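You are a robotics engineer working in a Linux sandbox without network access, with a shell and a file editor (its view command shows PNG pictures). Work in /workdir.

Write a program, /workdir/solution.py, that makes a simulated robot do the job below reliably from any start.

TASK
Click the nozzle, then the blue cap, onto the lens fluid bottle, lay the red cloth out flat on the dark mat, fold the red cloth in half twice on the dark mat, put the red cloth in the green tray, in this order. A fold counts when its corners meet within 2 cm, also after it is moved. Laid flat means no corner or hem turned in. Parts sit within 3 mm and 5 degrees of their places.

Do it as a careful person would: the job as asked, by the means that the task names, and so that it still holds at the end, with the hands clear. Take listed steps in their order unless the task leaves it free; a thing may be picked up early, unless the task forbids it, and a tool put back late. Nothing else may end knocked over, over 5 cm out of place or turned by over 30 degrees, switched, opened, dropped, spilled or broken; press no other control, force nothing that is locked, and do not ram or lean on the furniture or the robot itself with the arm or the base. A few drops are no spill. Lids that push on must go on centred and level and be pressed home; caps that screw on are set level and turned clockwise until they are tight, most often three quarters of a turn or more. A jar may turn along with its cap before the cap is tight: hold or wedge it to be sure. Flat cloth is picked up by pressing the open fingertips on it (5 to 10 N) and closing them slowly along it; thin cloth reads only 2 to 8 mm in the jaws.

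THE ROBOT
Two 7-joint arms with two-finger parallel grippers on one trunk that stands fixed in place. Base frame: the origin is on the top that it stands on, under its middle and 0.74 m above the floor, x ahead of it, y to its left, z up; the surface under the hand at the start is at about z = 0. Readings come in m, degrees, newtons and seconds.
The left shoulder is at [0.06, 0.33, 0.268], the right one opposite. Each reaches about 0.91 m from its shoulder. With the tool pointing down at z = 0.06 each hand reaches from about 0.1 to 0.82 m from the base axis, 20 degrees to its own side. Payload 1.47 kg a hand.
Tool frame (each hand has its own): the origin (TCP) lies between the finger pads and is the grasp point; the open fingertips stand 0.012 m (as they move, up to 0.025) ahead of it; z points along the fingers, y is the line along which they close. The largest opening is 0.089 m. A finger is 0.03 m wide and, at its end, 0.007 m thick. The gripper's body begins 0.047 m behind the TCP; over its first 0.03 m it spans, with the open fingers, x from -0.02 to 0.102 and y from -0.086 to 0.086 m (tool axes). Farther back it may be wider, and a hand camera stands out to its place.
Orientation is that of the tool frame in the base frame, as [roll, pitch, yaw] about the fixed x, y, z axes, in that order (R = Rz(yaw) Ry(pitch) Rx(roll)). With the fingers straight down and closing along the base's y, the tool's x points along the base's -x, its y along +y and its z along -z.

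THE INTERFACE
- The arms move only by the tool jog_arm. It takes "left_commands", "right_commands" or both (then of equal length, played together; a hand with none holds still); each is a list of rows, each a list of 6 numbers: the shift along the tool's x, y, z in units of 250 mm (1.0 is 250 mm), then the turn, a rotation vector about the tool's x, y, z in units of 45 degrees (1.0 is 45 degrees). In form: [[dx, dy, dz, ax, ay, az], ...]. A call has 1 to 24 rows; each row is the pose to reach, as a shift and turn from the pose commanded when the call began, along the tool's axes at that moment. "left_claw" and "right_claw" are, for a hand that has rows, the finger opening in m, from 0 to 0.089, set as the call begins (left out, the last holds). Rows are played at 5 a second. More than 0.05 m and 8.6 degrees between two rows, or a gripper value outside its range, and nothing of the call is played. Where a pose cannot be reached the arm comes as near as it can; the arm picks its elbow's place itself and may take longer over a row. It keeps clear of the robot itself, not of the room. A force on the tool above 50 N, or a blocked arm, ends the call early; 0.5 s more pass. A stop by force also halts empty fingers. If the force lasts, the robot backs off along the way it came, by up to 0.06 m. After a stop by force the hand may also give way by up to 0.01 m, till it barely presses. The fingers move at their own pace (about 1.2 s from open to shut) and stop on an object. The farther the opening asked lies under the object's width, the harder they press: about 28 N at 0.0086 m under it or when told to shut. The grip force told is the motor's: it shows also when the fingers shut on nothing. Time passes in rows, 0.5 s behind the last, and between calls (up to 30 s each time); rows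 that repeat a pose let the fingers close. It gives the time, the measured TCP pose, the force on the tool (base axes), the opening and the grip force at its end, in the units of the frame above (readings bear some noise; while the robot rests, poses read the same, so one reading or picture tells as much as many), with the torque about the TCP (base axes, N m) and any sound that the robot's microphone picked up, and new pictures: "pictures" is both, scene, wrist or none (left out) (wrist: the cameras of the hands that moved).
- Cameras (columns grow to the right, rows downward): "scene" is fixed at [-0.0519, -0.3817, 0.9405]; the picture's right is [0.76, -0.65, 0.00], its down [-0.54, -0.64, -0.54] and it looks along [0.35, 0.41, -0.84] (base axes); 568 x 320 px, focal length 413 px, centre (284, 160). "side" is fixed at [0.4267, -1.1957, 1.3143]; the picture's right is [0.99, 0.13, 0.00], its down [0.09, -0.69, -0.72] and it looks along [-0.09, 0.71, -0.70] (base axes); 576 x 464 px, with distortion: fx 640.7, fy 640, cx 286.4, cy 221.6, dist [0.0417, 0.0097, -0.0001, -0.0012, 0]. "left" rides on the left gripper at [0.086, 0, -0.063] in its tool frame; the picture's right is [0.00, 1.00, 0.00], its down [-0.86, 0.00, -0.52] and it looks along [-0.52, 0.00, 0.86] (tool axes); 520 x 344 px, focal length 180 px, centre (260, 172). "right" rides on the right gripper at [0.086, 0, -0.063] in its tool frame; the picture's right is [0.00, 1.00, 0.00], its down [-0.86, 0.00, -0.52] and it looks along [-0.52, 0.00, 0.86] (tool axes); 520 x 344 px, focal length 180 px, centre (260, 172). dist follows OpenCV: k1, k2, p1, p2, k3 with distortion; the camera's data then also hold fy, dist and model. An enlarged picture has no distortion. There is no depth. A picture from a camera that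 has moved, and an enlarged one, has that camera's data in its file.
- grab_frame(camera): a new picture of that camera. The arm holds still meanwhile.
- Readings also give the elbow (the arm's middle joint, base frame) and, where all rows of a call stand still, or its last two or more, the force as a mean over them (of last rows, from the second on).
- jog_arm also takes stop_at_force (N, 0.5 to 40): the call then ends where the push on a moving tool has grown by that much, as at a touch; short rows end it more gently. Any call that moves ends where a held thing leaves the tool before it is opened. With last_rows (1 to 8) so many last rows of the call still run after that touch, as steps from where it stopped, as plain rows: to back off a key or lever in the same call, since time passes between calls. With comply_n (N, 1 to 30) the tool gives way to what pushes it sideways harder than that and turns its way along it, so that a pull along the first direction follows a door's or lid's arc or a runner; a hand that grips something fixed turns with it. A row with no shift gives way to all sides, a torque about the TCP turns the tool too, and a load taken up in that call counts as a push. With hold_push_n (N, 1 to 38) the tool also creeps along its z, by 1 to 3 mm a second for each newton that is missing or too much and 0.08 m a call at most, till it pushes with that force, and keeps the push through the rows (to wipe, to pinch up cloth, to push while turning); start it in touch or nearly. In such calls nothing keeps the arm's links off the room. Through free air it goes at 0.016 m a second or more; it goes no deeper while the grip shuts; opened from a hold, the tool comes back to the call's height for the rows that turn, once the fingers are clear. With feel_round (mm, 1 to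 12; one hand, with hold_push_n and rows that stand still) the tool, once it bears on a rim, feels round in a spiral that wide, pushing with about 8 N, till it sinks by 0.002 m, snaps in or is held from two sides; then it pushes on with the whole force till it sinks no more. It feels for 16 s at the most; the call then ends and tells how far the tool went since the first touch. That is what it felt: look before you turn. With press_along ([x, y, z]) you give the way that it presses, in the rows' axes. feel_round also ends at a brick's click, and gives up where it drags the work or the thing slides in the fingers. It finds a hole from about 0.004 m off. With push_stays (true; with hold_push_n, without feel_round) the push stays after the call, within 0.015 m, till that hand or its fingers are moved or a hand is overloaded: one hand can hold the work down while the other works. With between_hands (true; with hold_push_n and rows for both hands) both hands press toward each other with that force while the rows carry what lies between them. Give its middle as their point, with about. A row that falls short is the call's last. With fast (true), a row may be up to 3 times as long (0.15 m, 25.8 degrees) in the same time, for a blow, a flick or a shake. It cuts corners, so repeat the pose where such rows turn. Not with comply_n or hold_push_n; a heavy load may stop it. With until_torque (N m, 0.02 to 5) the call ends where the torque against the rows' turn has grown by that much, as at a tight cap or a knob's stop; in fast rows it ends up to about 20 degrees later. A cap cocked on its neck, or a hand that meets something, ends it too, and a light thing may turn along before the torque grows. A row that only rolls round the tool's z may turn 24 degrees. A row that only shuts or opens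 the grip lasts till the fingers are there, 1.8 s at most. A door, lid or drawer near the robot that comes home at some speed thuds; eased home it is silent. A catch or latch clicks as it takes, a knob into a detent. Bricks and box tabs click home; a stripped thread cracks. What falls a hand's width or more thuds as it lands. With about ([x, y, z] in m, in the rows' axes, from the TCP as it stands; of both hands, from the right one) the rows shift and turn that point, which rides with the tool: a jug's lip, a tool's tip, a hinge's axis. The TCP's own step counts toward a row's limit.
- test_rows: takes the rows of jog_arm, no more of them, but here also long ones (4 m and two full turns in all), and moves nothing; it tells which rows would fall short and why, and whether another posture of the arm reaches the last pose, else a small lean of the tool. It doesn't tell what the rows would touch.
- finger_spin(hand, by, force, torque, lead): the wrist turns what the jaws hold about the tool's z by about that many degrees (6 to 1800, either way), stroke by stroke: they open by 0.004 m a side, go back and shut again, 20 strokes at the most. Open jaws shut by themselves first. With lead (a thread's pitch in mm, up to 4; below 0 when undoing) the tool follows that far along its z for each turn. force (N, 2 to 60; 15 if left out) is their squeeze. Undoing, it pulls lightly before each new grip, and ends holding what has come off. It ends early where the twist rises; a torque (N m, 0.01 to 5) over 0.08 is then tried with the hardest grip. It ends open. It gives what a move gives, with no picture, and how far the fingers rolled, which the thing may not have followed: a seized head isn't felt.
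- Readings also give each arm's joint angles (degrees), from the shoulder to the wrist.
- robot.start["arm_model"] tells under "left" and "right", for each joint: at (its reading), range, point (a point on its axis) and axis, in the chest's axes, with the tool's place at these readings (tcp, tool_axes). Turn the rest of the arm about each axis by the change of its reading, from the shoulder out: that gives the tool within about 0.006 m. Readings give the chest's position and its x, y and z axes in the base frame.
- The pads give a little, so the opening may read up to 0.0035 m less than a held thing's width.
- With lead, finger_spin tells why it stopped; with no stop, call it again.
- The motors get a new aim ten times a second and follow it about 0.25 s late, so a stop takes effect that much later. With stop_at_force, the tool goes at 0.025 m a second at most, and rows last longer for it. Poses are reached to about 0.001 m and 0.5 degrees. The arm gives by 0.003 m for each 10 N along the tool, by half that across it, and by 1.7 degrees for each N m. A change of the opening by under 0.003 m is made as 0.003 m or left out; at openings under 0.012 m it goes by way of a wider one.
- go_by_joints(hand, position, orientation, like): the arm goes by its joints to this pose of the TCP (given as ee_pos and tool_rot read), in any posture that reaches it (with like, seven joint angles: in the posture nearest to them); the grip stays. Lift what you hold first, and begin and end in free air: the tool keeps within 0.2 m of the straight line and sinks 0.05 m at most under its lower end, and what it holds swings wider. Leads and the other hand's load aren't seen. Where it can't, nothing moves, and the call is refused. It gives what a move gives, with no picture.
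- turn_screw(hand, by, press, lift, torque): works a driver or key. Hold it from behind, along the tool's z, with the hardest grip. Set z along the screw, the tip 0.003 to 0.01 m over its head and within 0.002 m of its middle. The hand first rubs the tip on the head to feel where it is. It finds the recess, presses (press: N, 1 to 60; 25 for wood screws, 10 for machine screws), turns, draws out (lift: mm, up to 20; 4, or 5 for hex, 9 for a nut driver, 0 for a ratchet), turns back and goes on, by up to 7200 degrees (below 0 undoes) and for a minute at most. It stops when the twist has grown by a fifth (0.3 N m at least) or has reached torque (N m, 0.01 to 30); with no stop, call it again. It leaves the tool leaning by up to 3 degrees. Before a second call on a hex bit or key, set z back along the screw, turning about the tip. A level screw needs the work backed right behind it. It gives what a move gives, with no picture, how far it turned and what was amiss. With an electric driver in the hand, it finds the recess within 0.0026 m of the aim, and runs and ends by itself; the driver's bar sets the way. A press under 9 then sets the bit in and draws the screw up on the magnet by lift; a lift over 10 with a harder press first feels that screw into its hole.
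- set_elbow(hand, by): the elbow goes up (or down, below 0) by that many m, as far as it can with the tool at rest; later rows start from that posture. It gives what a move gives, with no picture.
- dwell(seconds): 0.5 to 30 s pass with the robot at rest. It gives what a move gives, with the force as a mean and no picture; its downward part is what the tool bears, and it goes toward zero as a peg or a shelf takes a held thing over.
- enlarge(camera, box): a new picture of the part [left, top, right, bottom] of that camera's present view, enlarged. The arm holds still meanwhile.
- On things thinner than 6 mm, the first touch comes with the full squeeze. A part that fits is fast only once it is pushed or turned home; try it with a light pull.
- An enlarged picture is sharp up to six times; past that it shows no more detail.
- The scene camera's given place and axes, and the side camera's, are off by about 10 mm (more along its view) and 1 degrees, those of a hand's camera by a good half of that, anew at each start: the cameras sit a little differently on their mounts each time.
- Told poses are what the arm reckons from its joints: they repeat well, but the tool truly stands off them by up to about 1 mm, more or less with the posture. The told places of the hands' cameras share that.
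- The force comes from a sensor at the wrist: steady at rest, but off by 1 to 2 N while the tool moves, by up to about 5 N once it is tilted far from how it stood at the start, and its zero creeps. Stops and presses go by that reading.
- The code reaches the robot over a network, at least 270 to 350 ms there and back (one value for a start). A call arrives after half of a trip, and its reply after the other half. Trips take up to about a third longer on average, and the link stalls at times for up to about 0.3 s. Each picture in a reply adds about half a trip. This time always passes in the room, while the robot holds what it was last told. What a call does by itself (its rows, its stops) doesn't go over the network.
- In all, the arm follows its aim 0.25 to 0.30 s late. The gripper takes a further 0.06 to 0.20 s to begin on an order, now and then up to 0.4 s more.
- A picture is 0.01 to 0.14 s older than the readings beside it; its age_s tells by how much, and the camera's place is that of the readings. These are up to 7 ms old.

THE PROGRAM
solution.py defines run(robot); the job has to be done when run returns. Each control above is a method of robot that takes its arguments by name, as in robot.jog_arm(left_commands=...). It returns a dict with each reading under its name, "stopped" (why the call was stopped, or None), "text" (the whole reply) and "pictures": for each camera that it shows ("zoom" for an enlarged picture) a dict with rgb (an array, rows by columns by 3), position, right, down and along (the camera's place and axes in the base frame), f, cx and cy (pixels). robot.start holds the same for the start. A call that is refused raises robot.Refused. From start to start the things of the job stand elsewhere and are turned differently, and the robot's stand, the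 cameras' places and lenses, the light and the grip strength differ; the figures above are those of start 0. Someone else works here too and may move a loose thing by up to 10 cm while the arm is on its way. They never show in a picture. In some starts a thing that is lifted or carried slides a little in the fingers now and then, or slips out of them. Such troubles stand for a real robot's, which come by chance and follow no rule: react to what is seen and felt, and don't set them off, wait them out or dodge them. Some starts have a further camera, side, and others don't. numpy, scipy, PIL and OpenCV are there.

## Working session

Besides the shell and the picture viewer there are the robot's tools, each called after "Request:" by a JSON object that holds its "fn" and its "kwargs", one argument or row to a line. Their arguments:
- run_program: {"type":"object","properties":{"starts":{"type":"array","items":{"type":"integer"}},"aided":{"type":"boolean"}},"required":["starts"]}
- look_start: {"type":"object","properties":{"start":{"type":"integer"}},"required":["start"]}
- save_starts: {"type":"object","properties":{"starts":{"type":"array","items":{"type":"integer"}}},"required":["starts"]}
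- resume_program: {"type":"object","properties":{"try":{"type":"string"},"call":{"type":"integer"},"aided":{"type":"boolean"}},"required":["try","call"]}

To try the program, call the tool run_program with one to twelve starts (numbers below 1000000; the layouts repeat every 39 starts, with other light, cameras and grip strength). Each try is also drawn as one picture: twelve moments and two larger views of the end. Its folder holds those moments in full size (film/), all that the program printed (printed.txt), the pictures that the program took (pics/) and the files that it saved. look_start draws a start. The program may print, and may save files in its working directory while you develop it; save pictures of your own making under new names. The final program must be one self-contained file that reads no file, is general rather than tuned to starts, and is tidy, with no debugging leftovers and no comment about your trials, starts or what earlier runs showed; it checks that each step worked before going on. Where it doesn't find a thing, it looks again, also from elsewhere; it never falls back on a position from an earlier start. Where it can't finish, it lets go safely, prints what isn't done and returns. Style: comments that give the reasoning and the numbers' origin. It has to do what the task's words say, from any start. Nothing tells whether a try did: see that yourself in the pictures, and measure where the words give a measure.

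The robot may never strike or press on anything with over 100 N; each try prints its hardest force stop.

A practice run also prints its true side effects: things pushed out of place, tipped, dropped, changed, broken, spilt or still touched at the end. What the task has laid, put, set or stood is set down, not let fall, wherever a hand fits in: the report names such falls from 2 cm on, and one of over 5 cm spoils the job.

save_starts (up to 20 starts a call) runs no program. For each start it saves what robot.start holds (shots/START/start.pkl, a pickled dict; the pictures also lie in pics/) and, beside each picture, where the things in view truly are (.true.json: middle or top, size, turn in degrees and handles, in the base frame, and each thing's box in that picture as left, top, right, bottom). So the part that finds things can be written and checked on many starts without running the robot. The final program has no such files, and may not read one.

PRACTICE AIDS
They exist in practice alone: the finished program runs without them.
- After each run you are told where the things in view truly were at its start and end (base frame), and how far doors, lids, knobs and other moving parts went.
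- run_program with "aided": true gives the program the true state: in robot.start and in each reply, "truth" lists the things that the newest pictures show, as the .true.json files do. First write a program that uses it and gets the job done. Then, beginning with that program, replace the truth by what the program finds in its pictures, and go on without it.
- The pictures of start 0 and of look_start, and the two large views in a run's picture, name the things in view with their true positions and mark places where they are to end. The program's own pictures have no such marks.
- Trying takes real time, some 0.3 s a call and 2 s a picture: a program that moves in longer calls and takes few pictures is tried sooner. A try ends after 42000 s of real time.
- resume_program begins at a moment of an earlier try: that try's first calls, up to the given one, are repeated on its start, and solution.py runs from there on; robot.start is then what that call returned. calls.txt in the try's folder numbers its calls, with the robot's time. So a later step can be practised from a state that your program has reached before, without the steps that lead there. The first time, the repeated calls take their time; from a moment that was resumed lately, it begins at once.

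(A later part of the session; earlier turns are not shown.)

```bash
cd /workdir; wc -l dev/*.py; cat dev/flatten.py
```

```text
    37 dev/aid.py
    13 dev/aid2.py
    33 dev/aid3.py
   347 dev/assemble.py
   344 dev/assemble_v4.py
   147 dev/bench.py
   126 dev/bench_v4.py
   231 dev/cloth.py
   231 dev/cloth_v11.py
   176 dev/cloth_v2.py
   184 dev/cloth_v3.py
   179 dev/cloth_v4.py
   208 dev/cloth_v5.py
   213 dev/cloth_v6.py
   207 dev/cloth_v7.py
   218 dev/cloth_v8.py
   229 dev/cloth_v9.py
   192 dev/clothsee.py
   152 dev/clothsee_v1.py
   150 dev/clothsee_v2.py
   173 dev/clothsee_v3.py
    40 dev/devtools.py
    23 dev/e1.py
    24 dev/e2.py
    24 dev/e3.py
    18 dev/e4.py
   457 dev/flatten.py
   457 dev/flatten_v10.py
   457 dev/flatten_v12.py
   284 dev/flatten_v2.py
   302 dev/flatten_v4.py
   319 dev/flatten_v5.py
   363 dev/flatten_v6.py
   370 dev/flatten_v7.py
   388 dev/flatten_v8.py
   412 dev/flatten_v9.py
   349 dev/fold.py
    86 dev/fold2x.py
   281 dev/fold_v10.py
   281 dev/fold_v11.py
   273 dev/fold_v12.py
   264 dev/fold_v13.py
   291 dev/fold_v14.py
   270 dev/fold_v15.py
   292 dev/fold_v16.py
   303 dev/fold_v17_swing.py
   297 dev/fold_v18.py
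   173 dev/fold_v2.py
   193 dev/fold_v3.py
   247 dev/fold_v4.py
   256 dev/fold_v5.py
   251 dev/fold_v6.py
   247 dev/fold_v7.py
   265 dev/fold_v8.py
   248 dev/fold_v9.py
   103 dev/hooks.py
    92 dev/lib0.py
    58 dev/main.py
    60 dev/main_v1.py
    64 dev/main_v2.py
    65 dev/main_v3.py
    64 dev/main_v4.py
    74 dev/main_v5.py
    58 dev/main_v6.py
   233 dev/motion.py
   215 dev/motion_v4.py
   410 dev/old_cloth.py
    34 dev/r10.py
    17 dev/r11.py
    46 dev/r12.py
     9 dev/r13.py
    26 dev/r14.py
    57 dev/r15.py
    48 dev/r16.py
    34 dev/r17.py
    37 dev/r18.py
    42 dev/r19.py
    52 dev/r20.py
    78 dev/r21.py
     2 dev/r22.py
    40 dev/r23.py
    28 dev/r24.py
    44 dev/r25.py
    45 dev/r26.py
    25 dev/r27.py
    27 dev/r28.py
    26 dev/r29.py
    20 dev/r30.py
    34 dev/r31.py
    41 dev/r32.py
    56 dev/r33.py
     1 dev/r34.py
    40 dev/r35.py
     1 dev/r36.py
     8 dev/r37.py
    24 dev/r38.py
    10 dev/r39.py
     1 dev/r40.py
     1 dev/r41.py
     8 dev/r42.py
    24 dev/r43.py
     3 dev/r6.py
     9 dev/r7.py
    27 dev/r8.py
    43 dev/r9.py
    21 dev/res.py
    20 dev/res2.py
    78 dev/space.py
    75 dev/space_v4.py
   137 dev/things.py
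   226 dev/vision.py
    37 dev/x1.py
    18 dev/x2.py
    34 dev/x3.py
    56 dev/x4.py
   133 dev/x5.py
   110 dev/x6.py
    69 dev/x7.py
    34 dev/xbase.py
 16207 total

PATIENCE = 3000     # seconds of the robot's time after which no new attempt on the cloth is begun


def grips_at(shape, tip, toward):
    """Places to pinch a tip, each with the azimuth of the ridge that the jaws will raise; the best first."""
    arms = sorted(tip.arms, key=lambda arm: -arm @ toward)
    if tip.square or (shape.layered and 72 < tip.angle < 108):
        # A square corner is taken just inside one hem, best with the ridge along the line that will be
        # pulled taut; a tab stays under the outer finger, which later draws the ridge out again.
        grips = [(tip.xy + along * (0.013 + tip.turned_in) + across * 0.031, azimuth(-along))
                 for along, across in (arms, arms[::-1])]
        grips = [grip for grip in grips if shape.depth(grip[0]) > 0.007]
        if grips:
            return grips
    # Otherwise go in toward the bulk of the cloth nearby: a crease made close to a corner stays as a dog-ear.
    cloth = shape.plan.place(np.argwhere(shape.mask)[::5, ::-1])
    inward = unit(cloth[np.linalg.norm(cloth - tip.xy, axis=1) < 0.06].mean(axis=0) - tip.xy)
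    if tip.angle > 140:
        return [(tip.xy + inward * 0.031, azimuth(inward) + 90 + turn) for turn in (0, 30, -30)]
    return [(tip.xy + inward * 0.045, azimuth(-inward) + turn) for turn in (0, 35, -35)]


def pair_worth(shape, a, b):
    """How well two tips promise to open the cloth. Best are the two ends of one hem."""
    length, worth = dist(a.xy, b.xy), 0.0
    for tip, other in ((a, b), (b, a)):
        aside = np.degrees(np.arccos(np.clip(max(arm @ unit(other.xy - tip.xy) for arm in tip.arms), -1, 1)))
        worth += tip.chance * np.interp(aside, (12, 35), (2.0, 1.0))
    # Tips farther apart than a hem is long would fold the cloth to a triangle.
    return worth + np.interp(length, (0.15, 0.27, 0.305, 0.33), (0.0, 1.0, 1.0, -0.5 if shape.area < 0.4 * SIDE ** 2 else -2.5))


def hem_pairs(shape, corner):
    """(worth, corner, point) for points part of the way along a corner's two hems.

    Hung from such a pair, the cloth lets the corner's other hem fall straight, which brings out the next corner.
    """
    for way, length in itertools.product((1, -1), (0.17, 0.2, 0.145)):
        along = shape.follow(corner, way)
        beyond = along[np.linalg.norm(shape.line[along] - corner.xy, axis=1) > length]
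        if len(beyond):
            point = Tip(shape, beyond[0])
            point.angle, point.chance = 180, 0.0
            point.k = "h"  #DEV
            # Of a heap, hardly any other tip is what it seems.
            yield 2 * corner.chance + 8 * min(shape.straight_run(corner, way), 0.15) - 3 * abs(length - 0.17) \
                + (0.7 if shape.area < 0.4 * SIDE ** 2 else -0.4), corner, point


def tip_pairs(shape):
    """(worth, tip, tip) for all ways to take up a cloth that isn't open yet."""
    pairs = [(pair_worth(shape, a, b), a, b) for a, b in itertools.combinations(shape.tips, 2)]
    return pairs + [pair for tip in shape.tips if tip.chance > 0.4 for pair in hem_pairs(shape, tip)]


def side_pairs(shape, avoid):
    """(worth, corner, corner) for the four sides of an open cloth. The side toward `avoid` had better hang free."""
    tips = [shape.corner_tip(k) for k in range(4)]
    return [(5 + a.chance + b.chance - (a.turned_in > 0) - (b.turned_in > 0) - unit(a.xy + b.xy - 2 * shape.middle) @ avoid, a, b)
            for a, b in zip(tips, np.roll(tips, -1))]


class Flattener(ClothWork):
    """Lays the cloth out flat on the mat."""

    def __init__(self, bench):
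        super().__init__(bench)
        self.random = np.random.default_rng(0)
        self.begin()
        # The flat cloth is to lie as far right as tray and bottle allow, for the right arm's reach.
        mat = self.room.mat
        for y in np.arange(max(mat.middle[1] - 0.06, 0.10), mat.middle[1] + 0.08, 0.01):
            sheet = Rectangle((0.41, y), 0, (SIDE + 0.08, SIDE))
            hem = np.linspace(*sheet.corners()[2:], 9)
            if self.room.tray.outside(hem).min() > 0.04 and sheet.outside(self.room.things["bottle"]) > 0.07:
                break
        self.place = sheet.middle

    def begin(self):
        self.areas, self.missed = [], []        # the areas that led to a hang, and where a pinch came up empty
        self.chanciness = 0.0                   # grows with every hang, so that no choice is repeated for ever
        self.rehung = 0                         # how often the open cloth has been hung anew with this face up
        self.forget_lie()

    def forget_lie(self):
        """Drop what is known about the way the cloth lies now."""
        self.last_held, self.held_side, self.turned = [], np.zeros(2), False
        self.swept, self.swept_ears, self.pulls = [], [], 0

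    def lay_flat(self, loose):
        """Spread the cloth by its best corners until it lies open, then sweep out what is left.

        After a fold that failed, `loose` tells where the cloth's own corners lie.
        """
        self.begin()
        for count in itertools.count():
            if self.bench.reading["time"] > PATIENCE:
                raise Failed("the cloth would not lie flat")
            shape = self.view(tag="flat")
            try:
                if count == 0 and loose and shape.area < 0.6 * SIDE ** 2:
                    self.unfold(shape, loose)
                elif not self.lies_open(shape):
                    self.open_up(shape)
                elif not self.touch_up(shape, 0.0001 * np.clip(count - 8, 0, 20)):
                    return shape
            except Setback as setback:
                print("Trying again:", setback)

    def lies_open(self, shape):
        # Turned over, the cloth has the strip that was held lying on its top, and is that much shorter.
        area, side = (0.64, 0.18) if self.turned else (0.78, 0.21)
        return shape.area > area * SIDE ** 2 and shape.sides.min() > side and shape.missing.max() < 0.06

    def unfold(self, shape, loose):
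        """Lift a strip by the top layer at its two loose corners, or a packet at its one."""
        shape.layered = True
        for tip in shape.tips:
            tip.chance = np.exp(-min(dist(tip.xy, xy) for xy in loose) / 0.06)
        self.hang_anew(shape, tip_pairs(shape) if len(loose) == 2 else [])

    def open_up(self, shape):
        """Hang a cloth that lies in folds from its most promising tips."""
        area = shape.area / SIDE ** 2
        stuck = any(area < before + 0.03 for before in self.areas[-1:])
        self.areas.append(area)
        self.rehung = 0
        if area < 0.6 and len(self.areas) > 3 and max(self.areas[-3:]) < max(self.areas[:-3]) + 0.03:
            # Three times in vain: the hands keep taking several layers at once. Hung from one layer, the others drop.
            shape.layered, self.areas = True, []
            return self.hang_anew(shape, [])
        # The same two tips again would only bring the same result.
        self.hang_anew(shape, [(worth - 2.0 * (stuck and self.was_held(a.xy) and self.was_held(b.xy)), a, b)
                               for worth, a, b in tip_pairs(shape)])

    def was_held(self, xy):
        return any(dist(xy, held) < 0.07 for held in self.last_held)

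    def touch_up(self, shape, slack):
        """Do the one thing that the open cloth needs most. False if it lies flat already.

        Creases add up with handling and shorten the cloth, so its measures may fall short by some slack.
        """
        on_mat = self.room.mat.outside(shape.line).max() < 0.002 + 2 * slack and self.room.tray.outside(shape.line).min() > 0.005
        faults, turn_over = self.faults(shape, 0.02), False
        LOG("FAULTS", [(round(1000 * f[0]), f[1], f[2]) for f in faults if f[0] > 0.008], "angles", shape.angles.round(), "on mat", on_mat, "rehung", self.rehung)  #DEV
        # A large flap falls open when the cloth hangs; a small one has set, and is swept open if it lies on top.
        if on_mat and (self.turned or self.rehung or max(self.faults(shape, 0.16))[0] < 0.028):
            if self.sweep_ear(shape):
                return True
            if not self.turned and not shape.ears.any():
                if self.sweep_worst(shape, faults):
                    return True
                # Creases shorten a lane a little, but a turned hem costs 15 mm and 5 % of the area.
                if max(faults)[0] < 0.015 + slack:
                    self.pulls += 1
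                    if self.pulls <= 3 and self.square_up(shape):
                        return True
                    if shape.diagonals.min() > DIAGONAL - 0.01 - slack and shape.hems.min() > SIDE - 0.01 - slack \
                            and shape.area > (SIDE - 0.0007 - slack) ** 2:
                        return False
            # What has hung free and been swept, and is still there, is folded under: it has to come to the top.
            has_set = any(not self.was_held(corner) for corner in shape.corners[shape.ears & (shape.angles > 119)])
            turn_over = not self.turned and (has_set or self.rehung >= 2 and (shape.ears.any() or max(faults)[0] > 0.012))
        self.rehung, self.areas = 0 if turn_over else self.rehung + 1, []
        self.hang_anew(shape, side_pairs(shape, self.held_side * (3.0 if self.turned else 0.4)), turn_over)
        return True

    def hang_anew(self, shape, pairs, turn_over=False):
        """Spread the cloth by two tips, or if no two can be had, fetch it by one."""
        for poses, path, way in itertools.islice(self.plan_spread(shape, pairs, turn_over), 4):
            if self.feasible(poses, path):
                return self.spread(poses, path, way, shape.layered, turn_over)
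        self.fetch(shape)

    def feasible(self, poses, path):
        """Bring the hands over their grips, and ask the robot whether it could go on from there."""
        try:
            self.hover(poses)
        except Setback:
            return False
        return self.bench.can_go({hand: [poses[hand]] + steps for hand, steps in by_hand(path).items()})

    def fetch(self, shape):
        """Lift the cloth by one tip, so that it unfolds by its weight, and draw it out on the mat."""
        options = []
        for tip in shape.tips:
            worth = tip.chance + 0.2 * self.random.random()
            for xy, ridge in grips_at(shape, tip, tip.arms[0])[:2]:
                for hand in HANDS:
                    for yaw in (ridge, ridge + 180):
                        pose = astride(hand, xy, yaw)
                        # In the end the cloth trails behind the hand as it lay, with the same face up.
                        last = pose.yaw + wrap(azimuth(-self.DRAW[hand]) - azimuth(tip.inward))
                        twist = abs(last - arm_azimuth(hand, self.place))
                        if self.grip_room({hand: pose}) > 0:
                            cost = np.linalg.norm(pose.lean) / 30 + max(twist - 100, 0) / 200 + arm_radius(hand, xy)
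                            options.append((worth - cost - 30 * strain({hand: pose}), hand, pose, last))
        if not options:
            raise Failed("the cloth shows no tip to take it by")
        _, hand, pose, last = max(options, key=lambda option: option[0])
        mark(self, [pose.xy], "fetch " + hand[0]); LOG("FETCH", hand)  #DEV
        self.hover({hand: pose})
        if self.pinch({hand: pose}, shape.layered):
            self.forget_lie()
            self.draw_out(hand, last)
        else:
            self.withdraw([hand])

    DRAW = {"left": heading(80), "right": heading(-80)}     # each hand draws toward its own side

    def draw_out(self, hand, yaw):
        """Carry the cloth, hanging from one hand, to the other side of the mat and draw it back across."""
        bench, way = self.bench, self.DRAW[hand]
        held = bench.aim[hand].but(lean=(0, 0))
        yaw = np.clip(yaw, *(arm_azimuth(hand, self.place) + np.array([-125, 125])))
        middle = self.room.mat.middle
        ends = [Pose(self.place + way * 0.15 + (-0.05, 0.03 + aside), 0.03, yaw) for aside in np.arange(0, 0.08, 0.01)]
        end = max(ends, key=lambda end: min(self.room.margin({hand: within_reach(hand, end.but(xy=end.xy + way * 0.02))}), 0.008)).xy
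        start = end - way * 0.335
        start[1] = np.clip(start[1], middle[1] - 0.13, bench.parking["left"].xy[1] - 0.22)
        # Hanging by a corner the cloth is 0.41 m long; from 0.54 m it clears the bottle.
        high = [held.but(z=0.25), held.but(z=0.54), Pose((held.xy + start) / 2, 0.54, (held.yaw + yaw) / 2),
                Pose(start, 0.48, yaw)]
        self.carry([{hand: pose} for pose in high], rest=5)
        low = [Pose(start + way * 0.01, 0.40, yaw)] + [Pose(end + way * run, z, yaw) for run, z in ((-0.025, 0.07), (0.005, 0.045), (0, 0.03))]
        self.carry([{hand: pose} for pose in low], speed=0.15)
        self.unpinch([hand], way)
        self.room.things["cloth"] = self.place

    def plan_spread(self, shape, offers, turn_over):
        """Grips on pairs of tips that the two hands can take, with the way to carry them; the most promising first."""
        pairs = []
        for worth, a, b in offers:
            missed = sum(min(dist(xy, a.xy), dist(xy, b.xy)) < 0.05 for xy in self.missed)
            # The arms are cramped where they draw the cloth toward the robot.
            cramped = shape.area > 0.5 * SIDE ** 2 and unit(2 * shape.middle - a.xy - b.xy)[0] > 0.4 and not turn_over
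            if dist(a.xy, b.xy) > 0.12 and worth > 0:
                pairs.append((worth + self.chanciness * self.random.random() - missed - 0.7 * cramped, a, b))
        self.chanciness = min(self.chanciness + 0.1, 0.5)
        for _, a, b in sorted(pairs, key=lambda pair: -pair[0])[:12]:
            ways = [*self.ways_to_hang(shape, a, b, turn_over), *self.ways_to_hang(shape, b, a, turn_over)]
            if ways:
                LOG("PAIR", a.k, b.k, round(dist(a.xy, b.xy), 2), "worth %.2f" % _, "over", turn_over)  #DEV
                yield max(ways, key=lambda option: option[0])[1:]

    def stances(self, shape, hand, tip, toward):
        """(cost, pose) for the ways in which a hand can stand on a tip."""
        for rank, (xy, ridge) in enumerate(grips_at(shape, tip, toward)):
            for flip, lean in itertools.product((0, 180), (0, 12)):
                # Hands that stand close have to lean away from each other.
                pose = astride(hand, xy, ridge + flip, heading(ridge) * lean * np.sign(heading(ridge) @ toward))
                if self.grip_room({hand: pose}) > 0.002:
                    yield rank / 200 + flip / 90000 + np.linalg.norm(pose.lean) / 1500, pose

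    def ways_to_hang(self, shape, left, right, turn_over):
        """Workable ways (score, grips, path, direction of the lay) for these tips in these hands."""
        line = unit(left.xy - right.xy)
        if abs(wrap(90 - azimuth(line))) > 115:
            return
        stances = itertools.product(self.stances(shape, "left", left, -line), self.stances(shape, "right", right, line))
        grips = ((a + b, dict(zip(HANDS, poses))) for (a, b), poses in
                 sorted((tuple(zip(*pair)) for pair in stances), key=lambda pair: sum(pair[0])))
        for cost, poses in itertools.islice((grip for grip in grips if self.grip_room(grip[1]) > 0.002), 6):
            # Drawn on the way that it already trails, the cloth keeps the same face up.
            middle, turn = midpoint(poses), wrap(90 - bearing(poses))
            way = 1 if ((middle - shape.middle) @ heading(-turn) > -0.02) != turn_over else -1
            hang = np.array([0.225 if way > 0 else self.room.mat.middle[0] + 0.18, self.place[1]])
            # Off the mat the cloth goes up first, to pass over the bottle.
            shares = np.linspace(0, 1, 7) ** (1 if self.room.mat.outside(shape.middle) < 0 else 2.2)
            slack = np.clip(width(poses) - 0.2, 0, 0.02)
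            path = [carried(upright(poses), middle + (hang - middle) * t, z, turn * t, -slack)
                    for t, z in zip(shares, (0.14, 0.25, 0.36, 0.38, 0.38, 0.38, 0.38))]
            # Near the end of its range a wrist stops turning along, and the cloth twists instead.
            twist = 0.0
            for step, share in zip(path, shares):
                for hand, limits in (("left", (-150, 140)), ("right", (-105, 190))):
                    free, middle_yaw = step[hand].yaw, arm_azimuth(hand, step[hand].xy)
                    yaw = free + (np.clip(free, *limits) - free) * min(1, 3 * share)
                    step[hand].yaw = np.clip(yaw, middle_yaw - 163, middle_yaw + 163)
                    twist = max(twist, abs(step[hand].yaw - free))
            steps = [poses] + [eased(step) for step in path]
            halfway = [{hand: a[hand].toward(b[hand], 0.5) for hand in HANDS} for a, b in zip(steps, steps[1:])]
            room = min(self.path_room(path), *(self.room.margin(step) + 0.005 for step in halfway))
            if room > 0.002:
                room = min(room, 0.01) + min(self.path_room(self.lay_path(path[-1], way, self.place[1])[-1:]), 0) / 2
                yield room + way / 300 - (abs(turn) + 10 * twist) / 30000 - cost, poses, path, way

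    @staticmethod
    def lay_path(poses, way, y):
        """Steps that draw the hanging cloth down; the last is where the hands end after letting go.

        Its lower hem hangs 0.275 m under the hands and first skims the mat, which uncurls it. Drawing
        it 0.035 m farther than it is long pulls it straight. The hands land moving a little
        backward, so that the tab beyond the jaws is not tucked under.
        """
        steps = ((0.0, 0.285), (0.08, 0.258), (0.16, 0.2), (0.225, 0.12), (0.285, 0.045), (0.282, 0.03), (0.305, 0.03))
        return [carried(upright(poses), np.array([midpoint(poses)[0] + way * run, y]), z) for run, z in steps]

    def pull_taut(self):
        """Part the hands until the cloth between them pulls with 2 N, then ease off."""
        bench = self.bench
        poses = dict(bench.aim)
        middle, z = midpoint(poses), poses["left"].z
        # Grips on opposite corners are 0.35 m apart; a pull along that line would skew the weave.
        bench.move(carried(poses, middle, z, wider=0.34 - width(poses)), speed=0.025, stop_at_force=2)
        return carried(poses, middle, z, wider=width(bench.aim) - 0.005 - width(poses))

    def spread(self, poses, path, way, layered, turn_over):
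        """Hang the cloth from two tips, pull them apart and draw it down flat across the mat."""
        bench = self.bench
        mark(self, [p.xy for p in poses.values()], "way %d" % way); LOG("WAY", way)  #DEV
        held = self.pinch(poses, layered)
        self.missed = [] if len(held) == 2 else self.missed + [poses[hand].xy for hand in HANDS if hand not in held]
        if len(held) < 2:
            return self.unpinch(HANDS)
        self.forget_lie()
        self.carry(path)
        taut = self.pull_taut()
        held = self.holding(HANDS)
        LOG("TAUT %.3f" % width(taut), held)  #DEV
        if len(held) < 2:
            for hand in HANDS:
                if hand not in held:
                    bench.park(hand)
            for hand in held:
                self.draw_out(hand, bench.aim[hand].yaw)
            return
        bench.move(taut, rest=5)
        lays = [self.lay_path(taut, way, self.place[1] + aside) for aside in np.arange(0, 0.09, 0.01)]
        lay = max(lays, key=lambda lay: min(self.path_room(lay[3:]), 0.008))
        # The arms cut corners, so they rest before they turn back.
        self.carry(lay[:-2], speed=0.15, rest=1)
        self.carry(lay[-2:-1], speed=0.06)
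        self.last_held, self.held_side, self.turned = [pose.xy for pose in lay[-1].values()], np.array([way, 0.0]), turn_over
        self.unpinch(HANDS, self.held_side)
        self.room.things["cloth"] = midpoint(lay[-1]) - self.held_side * 0.13

    @staticmethod
    def faults(shape, inset):
        """(shortfall, side, share) for the lanes along the middle and so far inside both hems, toward each side."""
        return [(SIDE - np.ptp(shape.span(*shape.lane(side, share))), side, share)
                for side in range(4) for share in (inset, 0.5, 1 - inset)]

    def sweep_ear(self, shape):
        """Sweep once along a hem and out over a dog-ear. True if anything was done."""
        for k in np.flatnonzero(shape.ears):
            corner = shape.corners[k]
            under_strip = self.turned and (corner - shape.middle) @ self.held_side > 0
            if under_strip or any(dist(corner, xy) < 0.06 for xy in self.swept_ears):
                continue
            self.swept_ears.append(corner)
            # The hands work best side by side.
            lanes = sorted((shape.lane(k, 0.06), shape.lane(k - 1, 0.94)), key=lambda lane: abs(lane[1][0] - lane[0][0]))
            if self.sweep_lane(shape, *lanes[0], 1.5 * shape.missing[k]):
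                return True
        return False

    def sweep_worst(self, shape, faults):
        """Sweep along the lane that falls shortest, unless that has proved of no use. True if anything was done."""
        options, swept = [], self.swept
        for shortfall, side, share in faults:
            start, end = shape.lane(side, share)
            # The fault lies at the end where the outline falls back, or else where the shading is uneven.
            cut = dist(start, end) - shape.span(start, end)[1]
            start, end = shape.lane(side, np.clip(share, 0.06, 0.94))
            way = unit(end - start)
            rough = shape.roughness(end - way * 0.08, end - way * 0.006)
            in_vain = [was for xy, along, was in swept if was < shortfall + 0.004
                       and dist(xy, end) < 0.06 and (along @ way > 0.7 or shortfall > 0.014)]
            if shortfall > 0.008 and not in_vain and sum(was < shortfall + 0.004 for _, _, was in swept[-2:]) < 2:
                options.append((shortfall + 2 * cut + rough / 50 + 0.004 * way @ self.held_side, shortfall, start, end))
        for _, shortfall, start, end in sorted(options, key=lambda option: -option[0]) if len(swept) < 6 else []:
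            if self.sweep_lane(shape, start, end, shortfall):
                swept.append((end, unit(end - start), shortfall))
                return True
        return False

    def sweep_lane(self, shape, start, end, shortfall):
        """Sweep out a lane's far end, with both hands or else with one. False if there is no room for either."""
        way, length = unit(end - start), dist(start, end)
        # The finger starts behind the free edge of anything that is folded back, as far as the
        # 0.125 m between the hands allow, and runs out past the hem.
        pin = np.clip(length - 0.2, 0.022, 0.045)
        begin = max(length - shortfall - 0.035, pin + 0.125)
        return self.sweep(*(start + way * run for run in (pin, begin, min(SIDE + 0.012, length + 0.07))), shape.middle) \
            or self.smooth(end - way * (min(shortfall, 0.03) + 0.025), way)

    def smooth(self, start, way):
        """Press the shut fingers on the cloth and open them: the rear one holds it, the front one sweeps."""
        bench, opening, options = self.bench, 0.069, []
        for hand, turn in itertools.product(HANDS, (90, -90)):
            first = astride(hand, start, azimuth(way) + turn)
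            last = first.but(xy=first.xy + way * opening / 2)
            room = min(self.grip_room({hand: first}), self.grip_room({hand: last}))
            options.append((min(room, 0.015) - strain({hand: first}) - (room < 0), room, hand, first, last))
        _, room, hand, first, last = max(options, key=lambda option: option[0])
        LOG("SMOOTH room %.3f" % room, hand, start, way)  #DEV
        if room < 0:
            return False
        mark(self, [start, start + way * opening], "smooth")  #DEV
        self.hover({hand: first})
        self.set_on({hand: first}, 0.012)
        bench.stay([hand], 2, hold_push_n=5)
        # The fingertips draw back as they part; in steps, the push keeps up with that.
        for share in (0.4, 0.7, 1.0):
            bench.move({hand: first.toward(last, share).but(z=bench.aim[hand].z)},
                       speed=0.035, rest=1, hold_push_n=5, claw=share * opening)
        self.withdraw([hand])
        return True

    def sweep(self, pin, start, end, middle):
        """Hold the cloth down with one hand and slide the other's fingertips over it. False if they can't."""
        bench, way, options = self.bench, unit(end - start), []
        inward = left_of(way) * np.sign(left_of(way) @ (middle - pin))
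        # The arms don't cross.
        hands = [hand for hand, side in zip(HANDS, (1, -1)) if side * (end - pin)[1] > -0.08]
        for hand, (inset, back) in itertools.product(hands, ((0.0, 0), (0.0, 14), (0.03, 14))):
            # The hand that holds may lean back toward its shoulder, out of the other arm's way.
            held = heading(arm_azimuth(OTHER[hand], pin)) * back
            for lean, side, turn in np.ndindex(3, 2, 4):
                poses = {hand: by_fingertips(hand, start, azimuth(way) + 90 + 180 * side, way * 12 * lean),
                         OTHER[hand]: by_fingertips(OTHER[hand], pin + inward * inset, azimuth(way) + 90 * turn, held)}
                last = within_reach(hand, poses[hand].but(xy=poses[hand].xy + end - start))
                room = min(self.grip_room(poses), self.grip_room({**poses, hand: last}))
                options.append((min(room, 0.015) - strain(poses) - inset / 3 - (room < 0), room, hand, poses, last))
        _, room, hand, poses, last = max(options, key=lambda option: option[0])
        LOG("SWEEP room %.3f" % room, hand, start, end)  #DEV
        if room < 0:
            return False
        mark(self, [start, end], "sweep")  #DEV
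        self.hover(poses)
        self.set_on(poses, 0.012)
        bench.stay([OTHER[hand]], 3, hold_push_n=8)
        bench.stay([hand], 2, hold_push_n=3)
        bench.move({hand: last.but(z=bench.aim[hand].z)}, speed=0.04, rest=1, hold_push_n=3)
        # A finger that drags much harder than it presses has caught in a wrinkle, and would lift the cloth.
        if -bench.force(hand)[:2] @ way > 5:
            LOG("SNAG", bench.force(hand))  #DEV
            bench.shift([hand], -way * 0.015, 0.003, speed=0.05)
            bench.stay(HANDS, 2, claw=0.025)
        self.withdraw(HANDS)
        return True

    def square_up(self, shape):
        """Pull the shorter diagonal out: a woven cloth keeps a skew, which would part the folded corners."""
        diagonals = shape.diagonals
        LOG("SKEW", diagonals)  #DEV
        if np.ptp(diagonals) < 0.007 and diagonals.min() > DIAGONAL - 0.008:
            return False
        ends = shape.corners[int(np.argmin(diagonals))::2]
        for a, b in (ends, ends[::-1]):
            way = unit(b - a)
            if self.sweep(a + way * 0.04, b - way * 0.04, b + way * (np.ptp(diagonals) / 2 + 0.006 - 0.04), shape.middle):
                return True
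        return False
```

```bash
cd /workdir; cat dev/cloth.py
```

```text
# The cloth bends in lengths of about 15 mm. Fingers set this far apart raise a sharp ridge even when
# they stand 7 mm off; from 50 mm a piece may wedge flat across the jaws, and at 34 mm none rises.
RIDGE = 0.043


def midpoint(poses):
    return np.mean([pose.xy for pose in poses.values()], axis=0)


def bearing(poses):
    """Azimuth of the line from the right hand to the left; for one hand, that of the ridge in its jaws."""
    if len(poses) == 1:
        return 45 + wrap(next(iter(poses.values())).yaw - 45, 180)
    return azimuth(poses["left"].xy - poses["right"].xy)


def width(poses):
    return dist(poses["left"].xy, poses["right"].xy)


def carried(poses, middle, z, turn=0.0, wider=0.0):
    """Two hands moved as one body: turned about their middle, which goes to a new place."""
    spin = np.array([heading(turn), left_of(heading(turn))]).T
    offsets = {hand: spin @ (pose.xy - midpoint(poses)) for hand, pose in poses.items()}
    return {hand: Pose(middle + offsets[hand] + unit(offsets[hand]) * wider / 2, z, pose.yaw + turn, spin @ pose.lean)
            for hand, pose in poses.items()}


def tipped(pose, lean, height):
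    """The hand leant further about its fingertips, which go to this height."""
    leant = pose.but(lean=pose.lean + lean)
    p = np.array([*(pose.p + FINGERTIP * pose.R[:, 2])[:2], height]) - FINGERTIP * leant.R[:, 2]
    return leant.but(xy=p, z=p[2])


def upright(poses):
    """The hands stood up straight over their fingertips."""
    return {hand: pose.but(xy=pose.xy + FINGERTIP * pose.R[:2, 2], lean=(0, 0)) for hand, pose in poses.items()}


def swung(grips, middle, height, turn=0.0, tilt=0.0, slope=0.0):
    """Hands that took hold of a ridge on the table, moved as one body by the middle of their fingertips.

    The ridge slopes down toward its right end, tilts back about its level line and turns about the vertical.
    """
    line, pivot = bearing(grips), np.append(midpoint(upright(grips)), 0)
    R = Rotation.from_euler("z", line + turn, degrees=True) * Rotation.from_euler("zyx", [-line, -slope, tilt], degrees=True)
    return {hand: Pose.from_matrix(np.append(middle, height) + R.apply(pose.p - pivot), R.as_matrix() @ pose.R, pose.yaw + turn)
            for hand, pose in grips.items()}


def eased(poses):
    """The poses, leant as far as the arms need to reach them and to keep clear of each other."""
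    poses = {hand: within_reach(hand, pose) for hand, pose in poses.items()}
    if len(poses) < 2:
        return poses
    # It is the wrist of the arm that is stretched out the more that can keep back.
    hand = "right" if arm_radius("right", poses["right"].xy) > arm_radius("left", poses["left"].xy) - 0.15 else "left"
    pose, other = poses[hand], body(OTHER[hand], poses[OTHER[hand]])
    way = heading(arm_azimuth(hand, pose.xy) + (25 if hand == "right" else -10))
    for lean in range(0, 25, 3):
        leant = tipped(pose, way * lean, pose.z + FINGERTIP * pose.R[2, 2])
        if gap(other, body(hand, leant)) > (0.008 if hand == "right" else 0.025):
            break
    return {**poses, hand: leant}


def above(poses):
    """Where hands come to their grips and leave them: high over them, and close hands 6 cm farther apart."""
    if len(poses) == 2:
        return eased(carried(poses, midpoint(poses), CLEAR, wider=np.clip(0.27 - width(poses), 0, 0.06)))
    return {hand: within_reach(hand, pose.but(z=CLEAR)) for hand, pose in poses.items()}


def by_hand(steps):
    """A list of steps, each with a pose for every hand at work, as a list of poses for each hand."""
    steps = [eased(step) for step in steps]
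    return {hand: [step[hand] for step in steps] for hand in steps[0]}


def strain(poses):
    """A small cost for leaning and for wrists far from the middle of their range, in m of room."""
    return sum(np.linalg.norm(pose.lean) / 5000 + abs(pose.yaw - arm_azimuth(hand, pose.xy)) / 100000
               for hand, pose in poses.items())


class ClothWork:
    """What all work on the cloth needs: seeing it, pinching it and letting it go."""

    def __init__(self, bench):
        self.bench, self.room = bench, bench.room
        self.trail = []

    def view(self, tag=""):
        """The cloth's shape, from above and enlarged."""
        bench, mat = self.bench, self.room.mat
        around = self.room.things["cloth"]
        for turn in (20, -25, 70, 0):
            hand = "right" if around[1] < mat.middle[1] - 0.24 else "left"
            yaw = arm_azimuth(hand, around) + (turn if hand == "left" else -turn)
            picture = bench.look(hand, around, 0.42, yaw)
            shape = find_cloth(picture, mat, around, 0.4, 0.002)
            if shape is None:
                around = mat.middle if hand == "right" else mat.middle - (0.1, 0.45)
                continue
            around = self.room.things["cloth"] = shape.middle
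            if shape.whole:
                break
        if shape is None:
            raise Failed("the red cloth is nowhere in sight")
        picture = bench.close_up(hand, picture, at_height(shape.line, 0.002))
        shape = find_cloth(picture, mat, shape.middle, 0.26) or shape
        label(self, shape, picture, hand, tag)  #DEV
        return shape

    def hover(self, poses):
        """Bring the hands over their grips, first the one with the freer way; a hand with none waits aside."""
        bench, over = self.bench, above(poses)

        def room(hand):
            return gap(body(hand, over[hand]), body(OTHER[hand], bench.aim[OTHER[hand]]))

        for hand in HANDS:
            if hand not in poses or (len(poses) == 2 and max(map(room, HANDS)) < 0.08):
                bench.park(hand)
        if not all(bench.go(hand, over[hand]) for hand in sorted(over, key=room, reverse=True)):
            raise Setback("a hand could not get over the cloth")

    def set_on(self, poses, opening, thickness=0.012):
        """Set the fingertips, opened so far, on the cloth."""
        low = {hand: pose.but(z=0.05) for hand, pose in poses.items()}
        self.bench.move(low, claw=opening, rest=1)
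        if self.shortfall(low) > 0.008:
            self.withdraw(poses)
            raise Setback("a hand could not get down to the cloth")
        for hand, pose in poses.items():
            self.bench.touch(hand, pose, thickness)
        self.trail = [{hand: self.bench.aim[hand].but(z=0.05) for hand in HANDS}]

    def shortfall(self, poses):
        return max(dist(self.bench.aim[hand].p, pose.p) for hand, pose in poses.items())

    def carry(self, steps, **options):
        """Take the held cloth through these steps. If the arms can't, it goes back the way it came and is let go."""
        self.bench.move(by_hand(steps), **options)
        off = [self.shortfall(eased(step)) for step in steps]
        if off[-1] < 0.012:
            self.trail += steps
            return
        back = [{hand: step[hand] for hand in steps[0]} for step in self.trail + steps[:int(np.argmin(off))]][::-1]
        self.bench.move(by_hand(back), speed=0.12)
        self.unpinch(list(steps[0]))
        raise Setback("the arms could not go all the way with the cloth")

    def nip(self, poses, opening, push, rows):
        """Set the open fingertips on the cloth, press for so many rows, and shut them; returns the hands that hold it."""
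        self.set_on(poses, opening)
        if rows:
            self.bench.stay(poses, rows, hold_push_n=push)
        self.bench.stay(poses, 2, hold_push_n=push, claw=0.0055)
        return self.shut(poses)

    def pinch(self, poses, layered=False):
        """Pinch up the cloth under each hand; returns the hands that hold it.

        A hand that gets nothing tries once more: wider, firmer and a little farther in. Where the
        cloth lies in layers, a hand tries until it has the top one alone; a firm push favours that.
        """
        held = self.nip(poses, 0.045, 6, 0)
        empty = {hand: pose.but(xy=pose.xy + 0.007 * unit(self.room.things["cloth"] - pose.xy))
                 for hand, pose in poses.items() if hand not in held}
        if empty:
            self.nip(empty, 0.06, 9, 2)
        for _ in range(4 * layered):
            thick = {hand: pose for hand, pose in poses.items()
                     if not 0.0006 < self.bench.opening(hand) < 1.12 * self.room.ridge}
            if thick:
                self.let_out(thick, opening=0.049)
                self.nip(thick, 0.045, 12, 3)
        return self.holding(poses)

    def draw_in(self, poses, push, steps=3, start=RIDGE, stop=0.0055):
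        """Close the fingers in steps along the cloth, under a push that has built up before."""
        for opening in np.linspace(start, stop, steps + 1)[1:]:
            self.bench.move({hand: pose.but(z=self.bench.aim[hand].z) for hand, pose in poses.items()},
                            rest=1, hold_push_n=push, claw=opening)

    def shut(self, hands):
        self.bench.stay(hands, claw=0.0)
        self.bench.shift(hands, up=0.02, speed=0.1, rest=1)
        LOG("PINCH", [(h, self.bench.opening(h), self.bench.reading[h + "_grasp_force"]) for h in hands])  #DEV
        return self.holding(hands)

    def holding(self, hands):
        # One layer of cloth reads about 1 mm in the jaws.
        return [hand for hand in hands if self.bench.opening(hand) > 0.0006]

    def let_out(self, hands, way=(0.0, 0.0), opening=0.055):
        """Open under a light push, the rear finger standing still: that draws the ridge out flat again."""
        bench, goals = self.bench, {}
        bench.move({hand: bench.aim[hand].but(z=FINGERTIP + 0.005) for hand in hands}, speed=0.1)
        bench.stay(hands, 2, hold_push_n=5)
        for hand in hands:
            pose = bench.aim[hand]
            jaws = heading(pose.yaw + 90)
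            goals[hand] = pose.but(xy=pose.xy + jaws * 0.45 * opening * np.clip(1.6 * jaws @ way, -1, 1))
        bench.move(goals, speed=0.03, rest=2, claw=opening, hold_push_n=5)

    def unpinch(self, hands, way=(0.0, 0.0)):
        self.let_out(hands, way)
        self.withdraw(hands)

    def withdraw(self, hands):
        self.bench.shift(hands, up=0.04, speed=0.1)
        self.bench.move(above({hand: self.bench.aim[hand] for hand in hands}), claw=OPEN)

    def grip_room(self, poses):
        """The least room that the hands have at these grips and on their way down; a hand with none waits aside."""
        waiting = self.bench.parking
        room = self.room.margin({**waiting, **poses})
        return min(room, self.room.margin({**waiting, **above(poses)}) + 0.005) if room > -0.01 else room

    def path_room(self, steps):
        """The least room that the hands, and the cloth that hangs between them, have along a path."""
        room = []
        for step in steps:
            line = np.linspace(step["left"].xy, step["right"].xy, 12)
            near = np.linalg.norm(line - self.room.things["bottle"], axis=1).min()
            room += [self.room.margin(eased(step)), near - 0.05 if step["left"].z < 0.35 else 1]
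        return min(room)
```

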